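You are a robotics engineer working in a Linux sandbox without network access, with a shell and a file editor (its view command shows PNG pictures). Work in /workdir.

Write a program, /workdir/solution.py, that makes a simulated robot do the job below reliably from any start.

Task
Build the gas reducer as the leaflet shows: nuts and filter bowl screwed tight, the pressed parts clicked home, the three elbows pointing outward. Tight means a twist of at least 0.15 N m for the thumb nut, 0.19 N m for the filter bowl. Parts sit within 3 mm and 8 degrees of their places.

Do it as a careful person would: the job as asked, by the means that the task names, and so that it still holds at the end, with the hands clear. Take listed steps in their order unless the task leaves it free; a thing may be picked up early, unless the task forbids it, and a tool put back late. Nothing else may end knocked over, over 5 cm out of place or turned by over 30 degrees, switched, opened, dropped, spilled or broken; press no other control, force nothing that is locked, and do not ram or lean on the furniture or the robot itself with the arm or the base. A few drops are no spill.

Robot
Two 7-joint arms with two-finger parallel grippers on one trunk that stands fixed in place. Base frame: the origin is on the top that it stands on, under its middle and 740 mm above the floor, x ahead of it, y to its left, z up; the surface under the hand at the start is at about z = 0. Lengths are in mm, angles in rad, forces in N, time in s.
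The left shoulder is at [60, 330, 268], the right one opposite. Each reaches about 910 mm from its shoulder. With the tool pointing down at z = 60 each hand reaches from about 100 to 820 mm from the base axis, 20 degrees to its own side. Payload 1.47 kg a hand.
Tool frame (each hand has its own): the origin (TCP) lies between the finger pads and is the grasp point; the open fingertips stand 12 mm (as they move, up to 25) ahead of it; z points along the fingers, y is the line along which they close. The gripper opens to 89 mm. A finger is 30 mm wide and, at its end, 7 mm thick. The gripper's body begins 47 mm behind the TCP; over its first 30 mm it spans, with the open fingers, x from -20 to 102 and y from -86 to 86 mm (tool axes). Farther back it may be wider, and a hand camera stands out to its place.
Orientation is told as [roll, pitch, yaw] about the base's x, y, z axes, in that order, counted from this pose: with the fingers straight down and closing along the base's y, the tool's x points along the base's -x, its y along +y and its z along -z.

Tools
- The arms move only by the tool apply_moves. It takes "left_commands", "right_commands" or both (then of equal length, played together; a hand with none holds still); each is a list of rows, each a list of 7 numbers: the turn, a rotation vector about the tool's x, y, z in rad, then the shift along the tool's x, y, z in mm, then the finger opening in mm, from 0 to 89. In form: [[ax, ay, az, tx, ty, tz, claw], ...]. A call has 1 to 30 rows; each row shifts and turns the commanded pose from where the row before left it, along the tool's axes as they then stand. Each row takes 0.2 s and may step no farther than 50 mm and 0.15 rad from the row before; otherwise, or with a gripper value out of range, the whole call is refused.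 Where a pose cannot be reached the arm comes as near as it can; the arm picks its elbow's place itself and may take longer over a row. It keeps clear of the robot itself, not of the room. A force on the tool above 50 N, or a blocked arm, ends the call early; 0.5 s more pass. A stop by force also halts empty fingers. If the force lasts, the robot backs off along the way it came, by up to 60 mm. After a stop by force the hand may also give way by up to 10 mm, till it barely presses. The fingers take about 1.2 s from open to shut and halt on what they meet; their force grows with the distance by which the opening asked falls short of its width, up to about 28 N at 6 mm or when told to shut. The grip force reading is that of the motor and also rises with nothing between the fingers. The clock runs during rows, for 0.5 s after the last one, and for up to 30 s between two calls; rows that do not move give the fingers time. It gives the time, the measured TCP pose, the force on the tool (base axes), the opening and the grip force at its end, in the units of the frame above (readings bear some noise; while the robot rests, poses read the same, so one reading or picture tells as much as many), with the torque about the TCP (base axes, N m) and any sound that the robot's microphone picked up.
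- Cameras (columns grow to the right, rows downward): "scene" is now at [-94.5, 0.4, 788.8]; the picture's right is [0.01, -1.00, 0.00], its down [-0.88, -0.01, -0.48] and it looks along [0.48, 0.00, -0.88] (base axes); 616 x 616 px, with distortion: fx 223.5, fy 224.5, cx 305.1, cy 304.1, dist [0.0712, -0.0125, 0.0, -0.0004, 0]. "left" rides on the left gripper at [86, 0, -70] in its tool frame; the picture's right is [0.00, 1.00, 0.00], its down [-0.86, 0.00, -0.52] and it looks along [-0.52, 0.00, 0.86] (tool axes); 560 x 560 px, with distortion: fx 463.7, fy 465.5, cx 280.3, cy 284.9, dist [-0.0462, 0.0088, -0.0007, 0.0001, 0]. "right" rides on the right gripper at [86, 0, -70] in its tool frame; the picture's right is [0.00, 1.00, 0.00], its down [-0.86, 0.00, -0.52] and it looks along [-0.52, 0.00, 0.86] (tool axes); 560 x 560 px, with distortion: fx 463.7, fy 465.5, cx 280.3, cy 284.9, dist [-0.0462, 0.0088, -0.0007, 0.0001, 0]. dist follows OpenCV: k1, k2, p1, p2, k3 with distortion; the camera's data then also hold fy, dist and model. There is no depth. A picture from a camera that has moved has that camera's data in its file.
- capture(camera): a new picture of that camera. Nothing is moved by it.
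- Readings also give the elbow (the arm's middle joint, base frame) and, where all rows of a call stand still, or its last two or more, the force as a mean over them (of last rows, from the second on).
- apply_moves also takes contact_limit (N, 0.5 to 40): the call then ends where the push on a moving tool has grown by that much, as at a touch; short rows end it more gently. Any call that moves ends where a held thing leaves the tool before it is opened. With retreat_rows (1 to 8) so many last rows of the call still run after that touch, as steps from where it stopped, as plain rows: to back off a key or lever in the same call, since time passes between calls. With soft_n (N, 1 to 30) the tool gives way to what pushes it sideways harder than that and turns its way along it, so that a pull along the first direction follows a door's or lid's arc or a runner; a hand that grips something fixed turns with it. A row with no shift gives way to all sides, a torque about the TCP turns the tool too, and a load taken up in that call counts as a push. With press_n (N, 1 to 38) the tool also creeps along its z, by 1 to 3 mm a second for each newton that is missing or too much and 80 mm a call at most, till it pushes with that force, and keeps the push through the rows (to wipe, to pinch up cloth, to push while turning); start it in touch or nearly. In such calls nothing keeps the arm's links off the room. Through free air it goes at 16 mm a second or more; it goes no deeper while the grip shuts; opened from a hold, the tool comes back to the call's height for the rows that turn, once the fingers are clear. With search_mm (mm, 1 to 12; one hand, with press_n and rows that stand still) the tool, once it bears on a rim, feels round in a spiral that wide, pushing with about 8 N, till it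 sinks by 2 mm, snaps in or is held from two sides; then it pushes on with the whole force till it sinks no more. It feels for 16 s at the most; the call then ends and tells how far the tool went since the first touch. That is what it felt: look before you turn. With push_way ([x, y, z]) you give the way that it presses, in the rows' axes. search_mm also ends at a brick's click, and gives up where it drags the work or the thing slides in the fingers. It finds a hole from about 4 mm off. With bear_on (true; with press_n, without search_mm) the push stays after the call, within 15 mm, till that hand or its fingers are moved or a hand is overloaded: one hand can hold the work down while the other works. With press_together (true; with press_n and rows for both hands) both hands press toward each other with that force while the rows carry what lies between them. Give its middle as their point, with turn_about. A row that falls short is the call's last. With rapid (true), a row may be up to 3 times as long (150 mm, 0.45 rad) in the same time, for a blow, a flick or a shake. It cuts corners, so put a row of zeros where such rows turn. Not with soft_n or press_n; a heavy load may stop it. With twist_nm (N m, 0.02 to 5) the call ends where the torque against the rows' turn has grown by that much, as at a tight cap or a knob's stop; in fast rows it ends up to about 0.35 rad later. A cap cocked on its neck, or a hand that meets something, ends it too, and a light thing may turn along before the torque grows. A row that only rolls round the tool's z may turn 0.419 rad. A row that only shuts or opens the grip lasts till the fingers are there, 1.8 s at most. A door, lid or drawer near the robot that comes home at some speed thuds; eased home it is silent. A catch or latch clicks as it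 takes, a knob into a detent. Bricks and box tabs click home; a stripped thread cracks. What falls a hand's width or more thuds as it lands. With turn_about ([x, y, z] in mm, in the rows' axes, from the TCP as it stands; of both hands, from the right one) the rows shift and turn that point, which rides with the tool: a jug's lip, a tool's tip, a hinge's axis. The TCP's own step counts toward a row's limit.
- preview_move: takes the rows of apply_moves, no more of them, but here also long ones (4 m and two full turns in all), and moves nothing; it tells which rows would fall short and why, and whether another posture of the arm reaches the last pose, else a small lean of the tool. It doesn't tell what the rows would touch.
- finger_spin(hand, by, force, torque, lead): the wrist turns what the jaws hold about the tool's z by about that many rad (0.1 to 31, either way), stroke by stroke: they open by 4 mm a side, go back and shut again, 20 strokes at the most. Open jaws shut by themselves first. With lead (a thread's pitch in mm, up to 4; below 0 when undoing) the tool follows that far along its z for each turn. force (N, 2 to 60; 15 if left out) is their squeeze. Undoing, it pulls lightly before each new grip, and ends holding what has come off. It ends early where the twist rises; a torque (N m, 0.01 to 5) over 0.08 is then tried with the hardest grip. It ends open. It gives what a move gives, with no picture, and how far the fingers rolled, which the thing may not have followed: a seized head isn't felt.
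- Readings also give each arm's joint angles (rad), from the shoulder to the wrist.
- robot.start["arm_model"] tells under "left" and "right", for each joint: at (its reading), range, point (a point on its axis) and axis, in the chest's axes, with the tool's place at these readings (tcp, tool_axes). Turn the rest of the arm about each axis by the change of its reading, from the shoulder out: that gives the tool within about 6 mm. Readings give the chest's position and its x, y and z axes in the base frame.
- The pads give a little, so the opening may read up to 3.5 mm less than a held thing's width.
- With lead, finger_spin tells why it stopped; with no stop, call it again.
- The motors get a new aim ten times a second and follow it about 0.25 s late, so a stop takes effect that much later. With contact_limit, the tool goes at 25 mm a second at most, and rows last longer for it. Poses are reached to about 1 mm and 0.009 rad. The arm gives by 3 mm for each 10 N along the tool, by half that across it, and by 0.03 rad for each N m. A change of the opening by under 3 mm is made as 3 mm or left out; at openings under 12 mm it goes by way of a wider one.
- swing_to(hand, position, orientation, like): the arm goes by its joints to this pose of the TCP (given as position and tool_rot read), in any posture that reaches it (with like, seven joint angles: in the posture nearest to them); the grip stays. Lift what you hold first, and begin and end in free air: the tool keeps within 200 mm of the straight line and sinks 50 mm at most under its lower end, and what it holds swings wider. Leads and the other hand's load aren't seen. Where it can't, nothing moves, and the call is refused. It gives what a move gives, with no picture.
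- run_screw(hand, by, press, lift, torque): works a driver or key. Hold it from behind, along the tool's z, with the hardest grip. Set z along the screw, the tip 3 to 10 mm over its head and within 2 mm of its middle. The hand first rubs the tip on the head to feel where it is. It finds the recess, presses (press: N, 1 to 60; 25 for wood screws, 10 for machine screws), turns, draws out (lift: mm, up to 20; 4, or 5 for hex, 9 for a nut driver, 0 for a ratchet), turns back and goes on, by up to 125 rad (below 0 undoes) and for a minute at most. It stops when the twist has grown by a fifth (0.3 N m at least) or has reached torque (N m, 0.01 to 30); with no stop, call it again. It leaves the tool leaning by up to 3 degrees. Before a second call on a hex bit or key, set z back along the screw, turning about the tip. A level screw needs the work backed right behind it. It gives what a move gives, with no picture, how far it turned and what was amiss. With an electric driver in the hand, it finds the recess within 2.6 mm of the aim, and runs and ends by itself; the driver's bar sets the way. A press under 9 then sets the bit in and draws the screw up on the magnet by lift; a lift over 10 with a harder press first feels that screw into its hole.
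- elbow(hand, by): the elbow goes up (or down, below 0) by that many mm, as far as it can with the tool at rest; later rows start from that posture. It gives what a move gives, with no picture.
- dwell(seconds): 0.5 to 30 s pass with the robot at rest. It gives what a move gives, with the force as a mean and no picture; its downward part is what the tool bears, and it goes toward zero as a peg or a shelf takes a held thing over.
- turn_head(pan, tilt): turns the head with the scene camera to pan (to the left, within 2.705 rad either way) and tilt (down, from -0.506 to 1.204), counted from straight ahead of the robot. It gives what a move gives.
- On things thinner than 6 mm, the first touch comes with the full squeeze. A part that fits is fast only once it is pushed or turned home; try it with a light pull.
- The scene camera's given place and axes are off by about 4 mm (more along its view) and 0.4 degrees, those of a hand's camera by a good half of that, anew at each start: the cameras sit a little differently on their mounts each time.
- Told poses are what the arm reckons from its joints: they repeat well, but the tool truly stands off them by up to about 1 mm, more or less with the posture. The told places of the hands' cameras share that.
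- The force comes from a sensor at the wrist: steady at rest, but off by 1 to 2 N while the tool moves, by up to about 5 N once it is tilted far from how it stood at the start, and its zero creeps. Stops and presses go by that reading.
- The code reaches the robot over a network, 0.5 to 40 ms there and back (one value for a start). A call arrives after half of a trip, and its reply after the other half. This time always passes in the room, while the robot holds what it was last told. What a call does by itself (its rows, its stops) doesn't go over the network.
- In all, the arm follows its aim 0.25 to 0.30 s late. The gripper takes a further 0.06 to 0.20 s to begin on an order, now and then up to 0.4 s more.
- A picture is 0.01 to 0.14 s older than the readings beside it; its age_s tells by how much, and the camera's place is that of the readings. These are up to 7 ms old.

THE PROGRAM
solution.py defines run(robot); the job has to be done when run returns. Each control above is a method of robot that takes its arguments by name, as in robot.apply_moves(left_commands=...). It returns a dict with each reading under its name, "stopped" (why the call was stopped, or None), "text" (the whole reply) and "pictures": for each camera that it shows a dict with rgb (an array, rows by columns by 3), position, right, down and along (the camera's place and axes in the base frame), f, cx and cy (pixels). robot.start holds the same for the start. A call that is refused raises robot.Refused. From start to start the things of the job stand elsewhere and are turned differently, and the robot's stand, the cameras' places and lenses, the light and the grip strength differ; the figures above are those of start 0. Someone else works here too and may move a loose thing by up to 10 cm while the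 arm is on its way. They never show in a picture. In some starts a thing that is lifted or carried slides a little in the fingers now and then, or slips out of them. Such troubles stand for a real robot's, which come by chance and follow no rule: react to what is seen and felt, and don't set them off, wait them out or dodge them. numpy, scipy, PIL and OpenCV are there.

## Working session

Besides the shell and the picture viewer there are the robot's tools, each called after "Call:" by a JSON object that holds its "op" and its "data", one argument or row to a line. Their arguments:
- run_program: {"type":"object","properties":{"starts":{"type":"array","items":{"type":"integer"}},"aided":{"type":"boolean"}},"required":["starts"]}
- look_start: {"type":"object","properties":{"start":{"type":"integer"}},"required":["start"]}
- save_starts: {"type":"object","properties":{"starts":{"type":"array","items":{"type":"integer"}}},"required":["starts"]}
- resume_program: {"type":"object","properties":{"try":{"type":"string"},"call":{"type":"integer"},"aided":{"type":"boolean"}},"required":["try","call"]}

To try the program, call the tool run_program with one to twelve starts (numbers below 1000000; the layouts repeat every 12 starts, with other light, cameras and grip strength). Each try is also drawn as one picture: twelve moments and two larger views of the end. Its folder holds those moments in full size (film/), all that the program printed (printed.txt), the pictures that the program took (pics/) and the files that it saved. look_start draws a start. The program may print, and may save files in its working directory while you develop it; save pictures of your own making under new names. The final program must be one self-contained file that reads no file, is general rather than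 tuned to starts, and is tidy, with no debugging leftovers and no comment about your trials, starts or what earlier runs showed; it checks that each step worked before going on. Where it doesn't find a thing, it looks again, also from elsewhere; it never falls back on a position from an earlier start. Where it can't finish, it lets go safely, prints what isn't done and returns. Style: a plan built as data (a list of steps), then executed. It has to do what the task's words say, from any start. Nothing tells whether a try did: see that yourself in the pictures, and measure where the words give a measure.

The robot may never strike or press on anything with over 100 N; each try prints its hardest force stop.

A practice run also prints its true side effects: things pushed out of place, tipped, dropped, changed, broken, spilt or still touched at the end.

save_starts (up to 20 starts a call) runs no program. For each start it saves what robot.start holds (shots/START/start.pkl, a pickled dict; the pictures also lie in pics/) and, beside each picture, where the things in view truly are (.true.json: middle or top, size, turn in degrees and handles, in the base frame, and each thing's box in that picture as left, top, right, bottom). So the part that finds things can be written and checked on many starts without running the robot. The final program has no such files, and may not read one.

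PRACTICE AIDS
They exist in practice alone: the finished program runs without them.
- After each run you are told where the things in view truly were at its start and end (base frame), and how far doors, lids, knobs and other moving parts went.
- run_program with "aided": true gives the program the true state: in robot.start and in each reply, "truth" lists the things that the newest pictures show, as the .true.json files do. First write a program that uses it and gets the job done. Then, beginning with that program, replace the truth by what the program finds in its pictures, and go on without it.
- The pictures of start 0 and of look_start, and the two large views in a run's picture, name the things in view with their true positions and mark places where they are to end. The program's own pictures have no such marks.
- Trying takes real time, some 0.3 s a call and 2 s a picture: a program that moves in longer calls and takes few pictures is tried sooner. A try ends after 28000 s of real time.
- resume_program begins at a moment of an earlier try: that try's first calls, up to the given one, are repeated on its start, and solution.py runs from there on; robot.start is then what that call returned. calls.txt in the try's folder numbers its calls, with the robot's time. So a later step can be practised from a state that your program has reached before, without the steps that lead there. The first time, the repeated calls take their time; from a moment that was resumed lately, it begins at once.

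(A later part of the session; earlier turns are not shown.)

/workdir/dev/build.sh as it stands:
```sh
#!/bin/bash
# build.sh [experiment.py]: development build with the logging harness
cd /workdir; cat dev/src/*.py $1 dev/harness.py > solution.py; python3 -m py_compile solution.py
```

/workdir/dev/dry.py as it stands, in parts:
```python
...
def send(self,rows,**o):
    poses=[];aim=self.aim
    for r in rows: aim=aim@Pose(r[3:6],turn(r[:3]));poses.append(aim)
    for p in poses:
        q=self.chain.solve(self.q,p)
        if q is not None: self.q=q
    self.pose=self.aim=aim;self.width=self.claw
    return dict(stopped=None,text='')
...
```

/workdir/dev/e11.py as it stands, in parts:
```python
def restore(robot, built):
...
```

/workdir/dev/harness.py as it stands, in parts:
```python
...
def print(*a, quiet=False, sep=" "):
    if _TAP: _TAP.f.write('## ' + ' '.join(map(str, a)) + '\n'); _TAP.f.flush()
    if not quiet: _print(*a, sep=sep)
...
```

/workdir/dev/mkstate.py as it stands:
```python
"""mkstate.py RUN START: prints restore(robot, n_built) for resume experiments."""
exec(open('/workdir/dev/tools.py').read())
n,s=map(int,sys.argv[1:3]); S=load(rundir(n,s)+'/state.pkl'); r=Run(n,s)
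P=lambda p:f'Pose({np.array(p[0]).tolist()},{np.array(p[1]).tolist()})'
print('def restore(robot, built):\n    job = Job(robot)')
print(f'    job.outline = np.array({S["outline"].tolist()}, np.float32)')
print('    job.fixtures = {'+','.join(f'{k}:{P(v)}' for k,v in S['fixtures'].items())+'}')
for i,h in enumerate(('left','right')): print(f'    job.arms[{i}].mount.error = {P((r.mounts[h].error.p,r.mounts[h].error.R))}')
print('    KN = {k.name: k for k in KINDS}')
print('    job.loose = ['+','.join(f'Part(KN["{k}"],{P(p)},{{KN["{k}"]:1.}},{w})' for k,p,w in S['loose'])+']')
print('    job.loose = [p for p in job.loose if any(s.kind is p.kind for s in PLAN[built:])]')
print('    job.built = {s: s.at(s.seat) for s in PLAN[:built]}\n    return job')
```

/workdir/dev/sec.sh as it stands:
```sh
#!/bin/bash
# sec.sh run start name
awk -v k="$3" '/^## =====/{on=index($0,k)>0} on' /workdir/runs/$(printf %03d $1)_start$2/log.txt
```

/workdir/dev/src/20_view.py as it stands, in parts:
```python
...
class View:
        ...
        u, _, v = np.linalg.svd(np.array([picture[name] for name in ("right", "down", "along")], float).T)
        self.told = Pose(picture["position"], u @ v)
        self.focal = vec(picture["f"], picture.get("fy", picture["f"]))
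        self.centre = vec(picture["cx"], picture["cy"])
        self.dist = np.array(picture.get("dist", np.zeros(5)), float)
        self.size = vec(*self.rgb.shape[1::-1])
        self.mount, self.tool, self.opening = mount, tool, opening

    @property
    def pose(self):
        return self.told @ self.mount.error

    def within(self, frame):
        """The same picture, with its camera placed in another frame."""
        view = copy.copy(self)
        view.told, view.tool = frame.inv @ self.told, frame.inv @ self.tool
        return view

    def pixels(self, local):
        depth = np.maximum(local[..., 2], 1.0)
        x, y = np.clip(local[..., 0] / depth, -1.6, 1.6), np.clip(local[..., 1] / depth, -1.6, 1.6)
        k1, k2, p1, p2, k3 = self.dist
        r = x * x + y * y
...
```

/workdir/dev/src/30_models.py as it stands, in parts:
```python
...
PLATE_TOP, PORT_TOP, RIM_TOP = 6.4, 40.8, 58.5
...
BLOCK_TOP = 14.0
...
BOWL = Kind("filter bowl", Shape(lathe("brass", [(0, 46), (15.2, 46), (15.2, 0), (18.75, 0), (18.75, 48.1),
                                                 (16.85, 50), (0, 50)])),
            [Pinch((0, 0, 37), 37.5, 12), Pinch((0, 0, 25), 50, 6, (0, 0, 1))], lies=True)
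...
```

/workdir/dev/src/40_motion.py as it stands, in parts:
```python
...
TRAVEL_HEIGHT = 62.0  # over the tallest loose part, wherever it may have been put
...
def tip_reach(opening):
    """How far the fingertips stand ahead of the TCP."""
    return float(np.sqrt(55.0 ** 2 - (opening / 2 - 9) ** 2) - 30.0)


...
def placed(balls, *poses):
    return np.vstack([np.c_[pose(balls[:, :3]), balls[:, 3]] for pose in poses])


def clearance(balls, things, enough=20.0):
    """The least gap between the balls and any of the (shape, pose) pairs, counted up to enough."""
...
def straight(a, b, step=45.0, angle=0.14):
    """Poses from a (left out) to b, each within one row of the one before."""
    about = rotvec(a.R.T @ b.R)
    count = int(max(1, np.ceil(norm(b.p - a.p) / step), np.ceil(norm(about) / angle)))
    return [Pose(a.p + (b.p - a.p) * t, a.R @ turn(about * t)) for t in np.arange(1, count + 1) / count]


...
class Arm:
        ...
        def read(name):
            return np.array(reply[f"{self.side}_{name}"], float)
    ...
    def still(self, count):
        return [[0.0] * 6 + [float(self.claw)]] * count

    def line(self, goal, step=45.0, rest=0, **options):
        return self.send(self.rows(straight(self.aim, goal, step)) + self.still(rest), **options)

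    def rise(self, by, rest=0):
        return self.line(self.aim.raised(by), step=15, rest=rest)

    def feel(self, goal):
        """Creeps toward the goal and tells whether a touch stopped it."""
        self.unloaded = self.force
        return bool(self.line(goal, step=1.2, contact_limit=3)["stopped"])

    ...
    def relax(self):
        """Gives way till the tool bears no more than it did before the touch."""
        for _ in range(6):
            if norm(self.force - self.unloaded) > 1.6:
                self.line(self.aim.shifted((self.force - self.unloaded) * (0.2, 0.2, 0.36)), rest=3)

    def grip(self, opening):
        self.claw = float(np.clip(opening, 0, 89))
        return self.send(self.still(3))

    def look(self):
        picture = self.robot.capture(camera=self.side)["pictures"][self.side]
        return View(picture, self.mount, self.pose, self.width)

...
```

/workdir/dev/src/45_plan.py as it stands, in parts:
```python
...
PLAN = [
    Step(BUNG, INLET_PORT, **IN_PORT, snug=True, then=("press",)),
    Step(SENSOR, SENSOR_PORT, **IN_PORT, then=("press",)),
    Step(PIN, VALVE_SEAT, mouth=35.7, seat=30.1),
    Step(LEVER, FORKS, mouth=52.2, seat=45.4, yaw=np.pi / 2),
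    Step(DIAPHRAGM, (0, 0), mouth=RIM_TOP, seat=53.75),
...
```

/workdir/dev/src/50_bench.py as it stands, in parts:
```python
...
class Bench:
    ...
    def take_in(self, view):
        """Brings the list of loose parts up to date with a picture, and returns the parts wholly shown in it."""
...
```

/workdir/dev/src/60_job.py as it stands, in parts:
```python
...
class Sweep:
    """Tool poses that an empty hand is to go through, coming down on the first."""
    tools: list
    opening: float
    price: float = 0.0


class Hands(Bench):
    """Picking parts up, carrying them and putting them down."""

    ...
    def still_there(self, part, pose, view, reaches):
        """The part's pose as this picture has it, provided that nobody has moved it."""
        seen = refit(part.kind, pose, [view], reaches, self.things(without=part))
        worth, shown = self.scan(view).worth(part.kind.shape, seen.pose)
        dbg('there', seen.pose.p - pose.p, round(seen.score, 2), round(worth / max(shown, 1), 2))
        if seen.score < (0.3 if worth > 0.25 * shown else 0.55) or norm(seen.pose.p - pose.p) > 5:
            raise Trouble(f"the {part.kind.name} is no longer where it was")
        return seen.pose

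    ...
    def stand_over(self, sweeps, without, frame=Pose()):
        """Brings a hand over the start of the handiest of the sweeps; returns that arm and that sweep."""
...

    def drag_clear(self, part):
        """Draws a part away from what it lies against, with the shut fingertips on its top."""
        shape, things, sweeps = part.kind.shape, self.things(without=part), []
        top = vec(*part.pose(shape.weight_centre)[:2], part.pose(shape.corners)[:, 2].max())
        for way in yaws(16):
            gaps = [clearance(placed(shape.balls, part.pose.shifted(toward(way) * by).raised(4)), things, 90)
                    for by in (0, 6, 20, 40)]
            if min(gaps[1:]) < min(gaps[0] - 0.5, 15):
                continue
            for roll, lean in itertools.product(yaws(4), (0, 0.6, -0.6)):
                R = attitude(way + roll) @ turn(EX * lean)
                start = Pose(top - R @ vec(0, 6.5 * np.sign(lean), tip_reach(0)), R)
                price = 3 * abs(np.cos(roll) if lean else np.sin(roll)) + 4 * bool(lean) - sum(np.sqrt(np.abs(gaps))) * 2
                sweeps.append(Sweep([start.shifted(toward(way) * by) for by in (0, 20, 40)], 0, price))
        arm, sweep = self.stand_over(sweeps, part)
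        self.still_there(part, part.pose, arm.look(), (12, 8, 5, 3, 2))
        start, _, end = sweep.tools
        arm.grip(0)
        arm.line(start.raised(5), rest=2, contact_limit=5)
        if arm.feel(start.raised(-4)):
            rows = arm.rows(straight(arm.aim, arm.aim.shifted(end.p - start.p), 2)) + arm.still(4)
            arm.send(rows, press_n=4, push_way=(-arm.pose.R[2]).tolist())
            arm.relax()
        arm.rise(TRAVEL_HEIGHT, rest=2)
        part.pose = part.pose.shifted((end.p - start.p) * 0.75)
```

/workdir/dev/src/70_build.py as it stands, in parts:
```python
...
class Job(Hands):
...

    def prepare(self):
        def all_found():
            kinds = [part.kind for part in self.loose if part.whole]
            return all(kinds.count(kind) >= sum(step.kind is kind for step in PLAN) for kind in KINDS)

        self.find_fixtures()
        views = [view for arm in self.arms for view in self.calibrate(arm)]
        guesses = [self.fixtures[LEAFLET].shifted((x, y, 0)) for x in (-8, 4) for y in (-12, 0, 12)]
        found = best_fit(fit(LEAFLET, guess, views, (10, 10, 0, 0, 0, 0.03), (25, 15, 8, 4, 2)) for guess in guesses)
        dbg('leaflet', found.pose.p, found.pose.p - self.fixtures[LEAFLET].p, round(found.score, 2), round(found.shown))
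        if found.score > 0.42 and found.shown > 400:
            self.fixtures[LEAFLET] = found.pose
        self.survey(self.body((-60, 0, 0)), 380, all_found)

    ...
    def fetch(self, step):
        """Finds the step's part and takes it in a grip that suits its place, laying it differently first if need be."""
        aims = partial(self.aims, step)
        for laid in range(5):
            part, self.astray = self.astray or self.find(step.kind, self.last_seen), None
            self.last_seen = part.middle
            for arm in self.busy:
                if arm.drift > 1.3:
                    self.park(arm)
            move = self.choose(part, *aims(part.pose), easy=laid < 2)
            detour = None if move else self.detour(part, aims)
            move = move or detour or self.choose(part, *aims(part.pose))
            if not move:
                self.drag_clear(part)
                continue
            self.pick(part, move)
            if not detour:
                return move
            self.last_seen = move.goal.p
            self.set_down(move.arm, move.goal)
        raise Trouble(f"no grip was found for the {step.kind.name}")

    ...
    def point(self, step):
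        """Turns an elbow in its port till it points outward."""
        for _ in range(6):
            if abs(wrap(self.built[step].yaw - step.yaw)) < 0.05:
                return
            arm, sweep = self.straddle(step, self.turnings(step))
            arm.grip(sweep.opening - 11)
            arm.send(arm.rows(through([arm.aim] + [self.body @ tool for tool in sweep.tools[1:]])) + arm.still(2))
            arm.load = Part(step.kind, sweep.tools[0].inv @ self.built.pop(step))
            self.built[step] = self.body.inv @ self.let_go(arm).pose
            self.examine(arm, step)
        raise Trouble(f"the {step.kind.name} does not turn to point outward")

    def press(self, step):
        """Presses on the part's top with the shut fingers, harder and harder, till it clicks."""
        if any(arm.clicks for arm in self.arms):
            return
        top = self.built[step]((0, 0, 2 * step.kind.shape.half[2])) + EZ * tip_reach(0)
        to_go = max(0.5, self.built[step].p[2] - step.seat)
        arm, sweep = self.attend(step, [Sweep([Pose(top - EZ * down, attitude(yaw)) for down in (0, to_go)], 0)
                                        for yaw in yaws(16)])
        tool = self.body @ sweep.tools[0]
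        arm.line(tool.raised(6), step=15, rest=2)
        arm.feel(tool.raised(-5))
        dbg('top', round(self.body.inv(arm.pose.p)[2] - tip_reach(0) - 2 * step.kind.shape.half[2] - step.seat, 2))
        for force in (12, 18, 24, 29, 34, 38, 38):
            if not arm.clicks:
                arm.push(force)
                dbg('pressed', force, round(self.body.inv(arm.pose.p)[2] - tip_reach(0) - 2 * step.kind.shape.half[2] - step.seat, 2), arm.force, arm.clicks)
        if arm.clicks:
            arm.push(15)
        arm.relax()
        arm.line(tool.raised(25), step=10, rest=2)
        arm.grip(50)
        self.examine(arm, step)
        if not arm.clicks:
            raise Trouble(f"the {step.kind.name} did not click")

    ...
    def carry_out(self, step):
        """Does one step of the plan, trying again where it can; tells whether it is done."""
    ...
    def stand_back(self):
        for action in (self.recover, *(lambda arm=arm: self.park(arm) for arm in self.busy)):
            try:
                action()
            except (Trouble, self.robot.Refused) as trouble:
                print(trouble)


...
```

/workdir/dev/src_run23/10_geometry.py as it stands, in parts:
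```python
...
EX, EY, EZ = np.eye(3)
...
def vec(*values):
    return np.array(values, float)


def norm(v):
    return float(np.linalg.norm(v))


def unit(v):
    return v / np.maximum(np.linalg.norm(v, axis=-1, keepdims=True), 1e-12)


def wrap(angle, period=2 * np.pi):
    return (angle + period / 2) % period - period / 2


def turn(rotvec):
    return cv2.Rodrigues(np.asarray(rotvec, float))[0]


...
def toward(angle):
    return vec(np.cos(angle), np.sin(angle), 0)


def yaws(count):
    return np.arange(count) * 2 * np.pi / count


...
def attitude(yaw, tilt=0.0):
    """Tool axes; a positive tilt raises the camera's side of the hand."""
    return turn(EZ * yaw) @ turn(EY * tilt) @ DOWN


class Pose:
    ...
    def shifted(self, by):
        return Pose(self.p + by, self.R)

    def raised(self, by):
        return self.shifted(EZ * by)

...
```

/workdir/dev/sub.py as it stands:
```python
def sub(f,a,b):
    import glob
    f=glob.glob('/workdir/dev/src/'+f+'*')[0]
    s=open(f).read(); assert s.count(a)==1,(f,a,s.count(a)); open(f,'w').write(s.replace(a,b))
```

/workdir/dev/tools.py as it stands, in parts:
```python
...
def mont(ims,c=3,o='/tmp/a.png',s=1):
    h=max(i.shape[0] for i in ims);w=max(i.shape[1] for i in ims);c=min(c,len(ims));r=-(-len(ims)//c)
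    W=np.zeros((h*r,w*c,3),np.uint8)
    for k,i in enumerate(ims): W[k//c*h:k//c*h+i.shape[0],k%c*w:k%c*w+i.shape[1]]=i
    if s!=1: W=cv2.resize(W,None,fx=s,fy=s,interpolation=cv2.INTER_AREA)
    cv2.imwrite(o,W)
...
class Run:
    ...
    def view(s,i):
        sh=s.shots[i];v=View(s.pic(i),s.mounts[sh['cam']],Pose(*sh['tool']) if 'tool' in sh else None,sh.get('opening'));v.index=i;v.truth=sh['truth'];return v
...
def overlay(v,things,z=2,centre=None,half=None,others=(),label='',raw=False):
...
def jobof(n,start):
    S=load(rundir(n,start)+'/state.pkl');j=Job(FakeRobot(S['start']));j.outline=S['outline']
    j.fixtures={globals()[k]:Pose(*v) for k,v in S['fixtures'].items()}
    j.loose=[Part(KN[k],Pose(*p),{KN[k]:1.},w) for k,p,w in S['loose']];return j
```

```bash
cd /workdir && python3 - <<'EOF'
exec(open('/workdir/dev/sub.py').read())
sub('60','''        if seen.score < (0.3 if worth > 0.25 * shown else 0.55) or norm(seen.pose.p - pose.p) > 5:''',
'''        on_body = pose(part.kind.shape.corners)[:, 2].min() > 25
        if seen.score < (0.3 if worth > 0.25 * shown or on_body else 0.55) or norm(seen.pose.p - pose.p) > 5:''')
sub('70','''        for _ in range(6):
            if abs(wrap(self.built[step].yaw - step.yaw)) < 0.05:
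                return
''','''        for _ in range(6):
            if abs(wrap(self.built[step].yaw - step.yaw)) < (0.13 if self.clicked else 0.05):
                return
            if self.clicked:
                break
''')
sub('70','''        if any(arm.clicks for arm in self.arms):
            return
''','''        if self.clicked:
            return
''')
sub('70','''    def prepare(self):
''','''    @property
    def clicked(self):
        """Whether the part in work has been heard to snap home."""
        return any(arm.clicks for arm in self.arms)

    def prepare(self):
''')
EOF
dev/sec.sh 28 45 "water elbow" | grep -v '^## \(body\)' | grep -v preview | grep '##\|press_n\|contact_limit' | cut -c1-300 | head -70
```

```text
## ===== water elbow
## seen water elbow[455. -87.]0 ring magnet[323. -29.]1
## no move 10
## move right yaw -1.4 tilt -0.3 open 53.3 to [ 448. -225.    9.] yaw -2.27 tries 1 price 19.7 effort 0.1 sprawl 0.59 0.54
## there [-2.5  -1.44  0.  ] 0.71 0.72
718 t2022.7 apply_moves {'right':(5,[0.0,0.0,0.0,15.09,0.0,48.78],53.3),'contact_limit':6} -> [453.2,-91.6,29.1] [0.002,-0.304,-1.395] [-1.3,-0.3,0.7] [0.06,-0.19,0.06] 52.8 0.2 q[-0.4,0.8,1.1,2.1,-1.1,1.2,-0.4] 
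## there [-0.25  1.34  0.  ] 0.58 0.68
## between [452.81 -88.39   7.42] up [-0.07  1.   -0.01] off [-0.32 -0.33  0.18]
## width 0.3
## water elbow: the water elbow slipped out of the fingers
## ===== water elbow
## seen water elbow[327. -23.]0 water elbow[476. -81.]-1
## seen water elbow[476. -82.]-1
## no move 0
## no move 0
## no move 0
## no move 0
## there [ 0.1  -1.31  0.  ] 0.72 0.62
735 t2070.6 apply_moves {'left':(3,[-0.0,0.0,0.0,-0.42,0.43,38.23],0.0),'contact_limit':5} -> [471.6,-82.9,63.7] [0.0,0.0,3.137] [1.7,1.2,-0.1] [-0.18,0.25,0.0] 0.0 23.0 q[0.5,0.6,0.3,1.7,-0.2,0.8,0.9] 
736 t2072.7 apply_moves {'left':(8,[0.0,0.0,-0.0,-0.12,-0.25,9.23],0.0),'contact_limit':3} -> [471.5,-83.0,58.5] [0.0,-0.002,-3.138] [1.5,1.3,0.8] [-0.2,0.25,0.0] 0.0 22.4 q[0.5,0.6,0.3,1.7,-0.2,0.8,0.9] stopped in row 8 (left hand): the force on the tool changed by as much as was asked; the command
737 t2078.1 apply_moves {'left':(24,[0.0,0.0,0.0,-40.0,-0.14,0.08],0.0),'press_n':4,'push_way':[0.0019999986666669333,-0.0,0.9999980000006667]} -> [430.9,-82.9,43.7] [-0.002,0.0,-3.138] [1.8,1.3,0.2] [-0.19,0.27,0.0] 0.0 22.6 q[0.6,0.6,0.3,1.9,-0.2,0.7,1.0] 
## seen water elbow[439. -48.]0 water elbow[320. -18.]0?
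## seen water elbow[439. -49.]0 water elbow[326. -24.]0?
## move right yaw -0.12 tilt 0.6 open 47.3 to [366.  21.  34.] yaw -3.8 tries 1 price 18.8 effort 1.2 sprawl 0.43 0.14
## there [-0.57 -0.87  0.  ] 0.82 0.79
753 t2110.4 apply_moves {'right':(5,[0.0,0.0,0.0,-29.14,-0.0,42.59],47.3),'contact_limit':6} -> [448.9,-51.1,29.9] [0.0,0.602,-0.129] [-1.7,-0.7,0.9] [0.07,-0.31,-0.07] 46.8 0.1 q[-0.1,0.8,0.7,1.7,-0.1,1.3,-2.4] 
## there [-0.08 -0.15  0.  ] 0.73 0.85
## between [438.95 -49.85   6.5 ] up [-0.08  1.    0.02] off [-0.15 -0.01  0.06]
## width 0.3
## hold [ 0.25 -0.11 -0.  ] [ 0.    0.07 -0.01] 0.53
## hold [ 0.38 -1.37  0.41] [-0.23 -0.5  -0.47] 0.69
763 t2125.5 apply_moves {'right':(12,[0.0,0.0,-0.0,11.46,0.52,8.47],31.299999999999997),'contact_limit':3} -> [381.6,-4.6,67.8] [0.003,-0.95,2.48] [-2.2,-1.2,1.5] [0.02,-0.32,-0.27] 39.6 26.5 q[0.2,0.6,0.3,2.0,0.7,1.3,0.7] stopped in row 5 (right hand): the force on the tool changed by as much as wa
## touch True [0.43 0.28 8.02]
764 t2131.1 apply_moves {'right':(4,[0.0,0.0,0.0,0.0,0.0,0.0],31.299999999999997),'press_n':6,'search_mm':4,'push_way':[0.8134155047893735,-0.0017450466508188989,0.5816804718919439]} -> [377.1,-0.6,62.1] [-0.014,-0.956,2.497] [-2.2,-0.7,1.1] [0.05,-0.3,-0.31] 39.6 26.8 q[0.2,0.6,0.3,2.0,0.7,1.2,0.6]
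## search [-4.07  4.6   2.57] ): it sank and bears again, or is held from two sides; the com
765 t2144.1 apply_moves {'right':(4,[0.0,0.0,0.0,0.0,0.0,0.0],31.299999999999997),'press_n':6,'search_mm':4,'push_way':[0.8168909409504418,0.008074826392659912,0.5767356307458649]} -> [377.4,-1.1,59.7] [-0.061,-0.97,2.532] [-1.3,-0.2,1.6] [-0.05,-0.19,-0.26] 39.6 27.5 q[0.2,0.6,0.3,2.0,0.7,1.2,0.6] 
## search [-3.56  4.93  0.82] ): it sank and bears again, or is held from two sides; the com
## relaxed [-3.56  4.93  0.82] [0.9 1.1 0.7]
## measure 1 [-0.97  1.49  1.88] [ 2.5  -0.76] yaw -37.5 0.59 642
774 t2157.9 apply_moves {'right':(3,[0.0,0.0,0.0,0.0,0.0,30.0],25.2),'contact_limit':5} -> [366.0,19.9,70.9] [0.002,-0.002,-2.213] [-1.5,-0.8,0.2] [0.1,-0.23,0.01] 25.6 0.0 q[0.5,0.3,0.4,2.2,-0.2,0.7,0.0] 
## measure 1 [-0.24  0.76  2.17] [0.03 0.06] yaw -5.9 0.65 544
787 t2182.3 apply_moves {'left':(3,[0.0,0.0,0.0,0.0,0.0,30.0],25.2),'contact_limit':5} -> [366.5,20.5,73.5] [0.002,0.002,1.468] [1.9,1.6,-0.1] [-0.23,0.29,0.0] 24.8 0.0 q[0.6,0.2,0.2,2.4,-0.1,0.6,-0.8] 
## measure 1 [-0.06 -0.14  1.03] [0.21 0.07] yaw -0.2 0.58 650
798 t2200.9 apply_moves {'left':(10,[-0.0,-0.0,-0.0,0.08,0.46,11.0],0.0),'contact_limit':3} -> [367.1,19.8,90.8] [-0.003,0.0,-3.138] [1.6,1.5,0.3] [-0.2,0.25,0.01] 0.0 15.4 q[0.6,0.1,0.2,2.3,-0.0,0.7,0.8] stopped in row 8 (left hand): the force on the tool changed by as much as was asked; the comman
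## top 1.33
799 t2203.1 apply_moves {'left':(8,[0.0,0.0,0.0,0.0,0.0,0.0],0.0),'press_n':12,'push_way':[-0.201394754994168,-0.2020864774470892,0.9584368567067242]} -> [367.1,19.6,90.5] [0.004,0.007,-3.14] [0.8,1.8,13.7] [-0.18,0.29,0.0] 0.0 21.8 q[0.6,0.1,0.2,2.4,-0.0,0.7,0.8] 
## pressed 12 1.03 [ 0.8  1.8 13.7] 0
800 t2205.3 apply_moves {'left':(8,[0.0,0.0,0.0,0.0,0.0,0.0],0.0),'press_n':18,'push_way':[-0.20843815233108054,-0.2084465905538366,0.9555645219132437]} -> [367.3,19.4,90.4] [0.004,0.007,-3.14] [-1.4,4.1,20.0] [-0.13,0.36,-0.01] 0.0 22.0 q[0.6,0.1,0.2,2.4,-0.0,0.7,0.8] 
## pressed 18 0.93 [-1.4  4.1 20. ] 0
801 t2207.5 apply_moves {'left':(8,[0.0,0.0,0.0,0.0,0.0,0.0],0.0),'press_n':24,'push_way':[-0.20843888140631703,-0.20844587172062384,0.955564519684941]} -> [366.9,19.6,89.3] [0.005,0.009,-3.14] [-2.8,5.9,27.6] [-0.08,0.41,-0.02] 0.0 22.0 q[0.6,0.1,0.2,2.4,-0.0,0.7,0.8] heard: snap
## pressed 24 -0.17 [-2.8  5.9 27.6] 1
802 t2209.7 apply_moves {'left':(8,[0.0,0.0,0.0,0.0,0.0,0.0],0.0),'press_n':15,'push_way':[-0.21028385944678185,-0.2094656566827794,0.9549370854284683]} -> [367.0,19.5,89.4] [0.004,0.007,-3.14] [0.0,2.7,15.8] [-0.17,0.34,-0.01] 0.0 22.0 q[0.6,0.1,0.2,2.4,-0.0,0.7,0.8] 
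## measure 1 [ 0.08 -0.12  0.15] [ 0.18 -0.11] yaw -0.8 0.67 643
## ===== water elbow
## seen water elbow[326. -24.]0
## no move 0
## no move 0
## no move 0
## there [0.67 5.1  0.  ] 0.57 0.56
## water elbow: the water elbow is no longer where it was
## ===== water elbow
## seen water elbow[326. -22.]0
## no move 0
## no move 0
## no move 0
## there [-0.31 -1.64  0.  ] 0.59 0.65
825 t2253.8 apply_moves {'right':(3,[0.0,0.0,0.0,0.24,0.89,41.6],0.0),'contact_limit':5} -> [328.2,-26.7,47.2] [0.0,-0.002,-0.785] [-1.4,-1.0,0.0] [0.14,-0.22,0.01] 0.0 22.6 q[0.2,0.2,0.6,2.5,-0.2,0.5,-1.4] 
826 t2255.5 apply_moves {'right':(8,[0.0,0.0,0.0,-0.05,0.4,8.71],0.0),'contact_limit':3} -> [328.7,-26.9,43.9] [0.0,-0.002,-0.785] [-1.4,-1.3,0.3] [0.1,-0.2,0.01] 0.0 22.4 q[0.2,0.2,0.6,2.5,-0.2,0.5,-1.4] stopped in row 6 (right hand): the force on the tool changed by as much as was asked; the comma
827 t2261.1 apply_moves {'right':(25,[0.0,0.0,0.0,-40.0,-0.02,0.08],0.0),'press_n':4,'push_way':[0.0019999986666669333,1.0842021724855044e-19,0.9999980000006666]} -> [357.1,-55.2,36.4] [0.0,-0.002,-0.785] [-1.4,-0.7,0.1] [0.1,-0.22,0.01] 0.0 22.2 q[0.2,0.2,0.5,2.5,-0.2,0.5,-1.5] 
## seen water elbow[328. -25.]0
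```

```bash
cd /workdir && python3 - <<'EOF'
f='/workdir/dev/src/60_job.py'
s=open(f).read()
i=s.index('    def drag_clear(self, part):')
s=s[:i]+'''    def nudges(self, part):
        """Sweeps of the shut fingertips that move a part into the open, from behind it or bearing on its top."""
        shape, things = part.kind.shape, self.things(without=part)
        corners, foot = part.pose(shape.corners), part.pose(shape.weight_centre) * (1, 1, 0)
        top = corners[:, 2].max()
        for angle in yaws(16):
            way = toward(angle)
            gaps = [clearance(placed(shape.balls, part.pose.shifted(way * by).raised(4)), things, 90)
                    for by in (0, 6, 20, 40)]
            if min(gaps[1:]) < min(gaps[0] - 0.5, 15):
                continue
            gain = 2 * sum(np.sqrt(np.abs(gaps)))
            for roll, height in itertools.product(yaws(4), (3, PLATE_TOP + 2.5, BLOCK_TOP + 2.5)):
                behind = ((foot - corners) @ way).max() + 9.5 + 8.5 * abs(np.cos(roll))
                start = Pose(foot - way * behind, attitude(angle + roll)).raised(height + tip_reach(0))
                if height < top - 3:
                    yield Sweep([start.shifted(way * by) for by in (0, 15, 30, 50)], 0, 3 * abs(np.cos(roll)) - gain)
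            for roll, lean in itertools.product(yaws(4), (0, 0.6, -0.6)):
                R = attitude(angle + roll) @ turn(EX * lean)
                start = Pose(foot - R @ vec(0, 6.5 * np.sign(lean), tip_reach(0)), R).raised(top)
                price = 14 + 3 * abs(np.cos(roll) if lean else np.sin(roll)) + 4 * bool(lean)
                yield Sweep([start.shifted(way * by) for by in (0, 20, 40)], 0, price - gain, bearing=True)

    def nudge_clear(self, part):
        """Moves a part away from what it lies against."""
        arm, sweep = self.stand_over(self.nudges(part), part)
        self.still_there(part, part.pose, arm.look(), (12, 8, 5, 3, 2))
        start, end = sweep.tools[0], sweep.tools[-1]
        arm.grip(0)
        arm.line(start.raised(5 * sweep.bearing), rest=2, contact_limit=4)
        if not sweep.bearing:
            arm.line(arm.aim.shifted(end.p - start.p), rest=2, contact_limit=6)
            arm.line(arm.aim.shifted(unit(start.p - end.p) * 3))
        elif arm.feel(start.raised(-4)):
            rows = arm.rows(straight(arm.aim, arm.aim.shifted(end.p - start.p), 2))
            arm.send(arm.still(4) + rows + arm.still(2), press_n=4, push_way=(-arm.pose.R[2]).tolist())
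            arm.relax()
        arm.rise(TRAVEL_HEIGHT, rest=2)
        part.pose = part.pose.shifted((end.p - start.p) * 0.75)


'''
open(f,'w').write(s)
exec(open('/workdir/dev/sub.py').read())
sub('60','''    price: float = 0.0


class Hands''','''    price: float = 0.0
    bearing: bool = False  # whether it presses down as it goes


class Hands''')
sub('70','self.drag_clear(part)','self.nudge_clear(part)')
EOF
grep -n 'capture\|=====' runs/028_start45/log.txt | grep -B1 '===== water' | head; python3 dev/mkstate.py 28 45 > dev/e12.py; cat >> dev/e12.py <<'EOF'
def run(robot):
    job = restore(robot, 18)
    print(job.carry_out(PLAN[18]))
    job.stand_back()
EOF
dev/build.sh dev/e12.py; timeout 500 python3 dev/dry.py 28:45
```

```text
1066:707 tNone capture {'camera':'right'} -> #137 
1069:## ===== water elbow
--
1085:719 tNone capture {'camera':'right'} -> #140 
1092:## ===== water elbow
--
1214:809 tNone capture {'camera':'left'} -> #155 
1217:## ===== water elbow
--
1229:817 tNone capture {'camera':'right'} -> #157 
28:45 inlet bung OK 13s no move 0 | no move 0 | no move 0 | DRAG | move left yaw 1.31 tilt 0.95 open 31.5 to [417. 121.  35.] yaw -2.35 | attend left open 0 price 0.0 room 11.0
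28:45 thumb nut OK 5s no move 0 | move left yaw -3.14 tilt -0.3 open 34.1 to [480. 422.   0.] yaw -3.14 | move left yaw -4.19 tilt 0.0 open 34.1 to [306. 140.  70.] yaw -4.18 | attend left open 29 price 0.0 room 4.3
28:45 filter bowl OK 15s no move 0 | move right yaw -0.59 tilt 0.0 open 51.5 to [ 463. -261.   19.] yaw -3.93 | move left yaw -3.93 tilt 0.95 open 51.5 to [345. 189.  35.] yaw -3.4 | attend left open 46 price 0.0 room 7.3
28:45 water elbow OK 8s no move 0 | move right yaw -1.77 tilt 0.0 open 40.9 to [ 448. -224.    9.] yaw -3.84 | move right yaw -2.27 tilt 0.95 open 53.3 to [368.  22.  35.] yaw -3.13 | attend right open 0 price 0.0 room 19.0
```

```bash
cd /workdir && dev/sec.sh 28 43 "filter bowl" | grep '##\|capture' | head -8 | cut -c1-150; python3 - <<'EOF'
exec(open('/workdir/dev/tools.py').read())
def dbg(*a): print(*a)
r=Run(28,43); j=jobof(28,43)
for i in (116,):
    v=r.view(i); j.links=lambda v:[]
    for p in j.take_in(v): print(i,p.kind.name,p.middle,p.pose.axis)
    ims=[overlay(v,[p.thing for p in j.loose if p.kind is BOWL],1)]
mont(ims)
EOF
dev/build.sh
```

```text
## ===== filter bowl
580 tNone capture {'camera':'right'} -> #116 
## seen filter bowl[218. 236.]-0
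## move left yaw 0.91 tilt 0.95 open 51.5 to [345. 187.  37.] yaw -3.27 tries 1 price 11.2 effort 0.4 sprawl 0.04 0.04
587 tNone capture {'camera':'left'} -> #117 
## there [ 0.39 -0.11  0.  ] 0.76 0.84
590 tNone capture {'camera':'left'} -> #118 
## there [0.26 0.09 0.  ] 0.7 0.81
seen filter bowl[218. 235.]0 cover[ 77. 308.]-1?
116 filter bowl [218.29 235.27  18.78] [-0.61 -0.79  0.  ]
116 cover [ 77.03 308.44  24.64] [-0.53 -0.33 -0.78]
```

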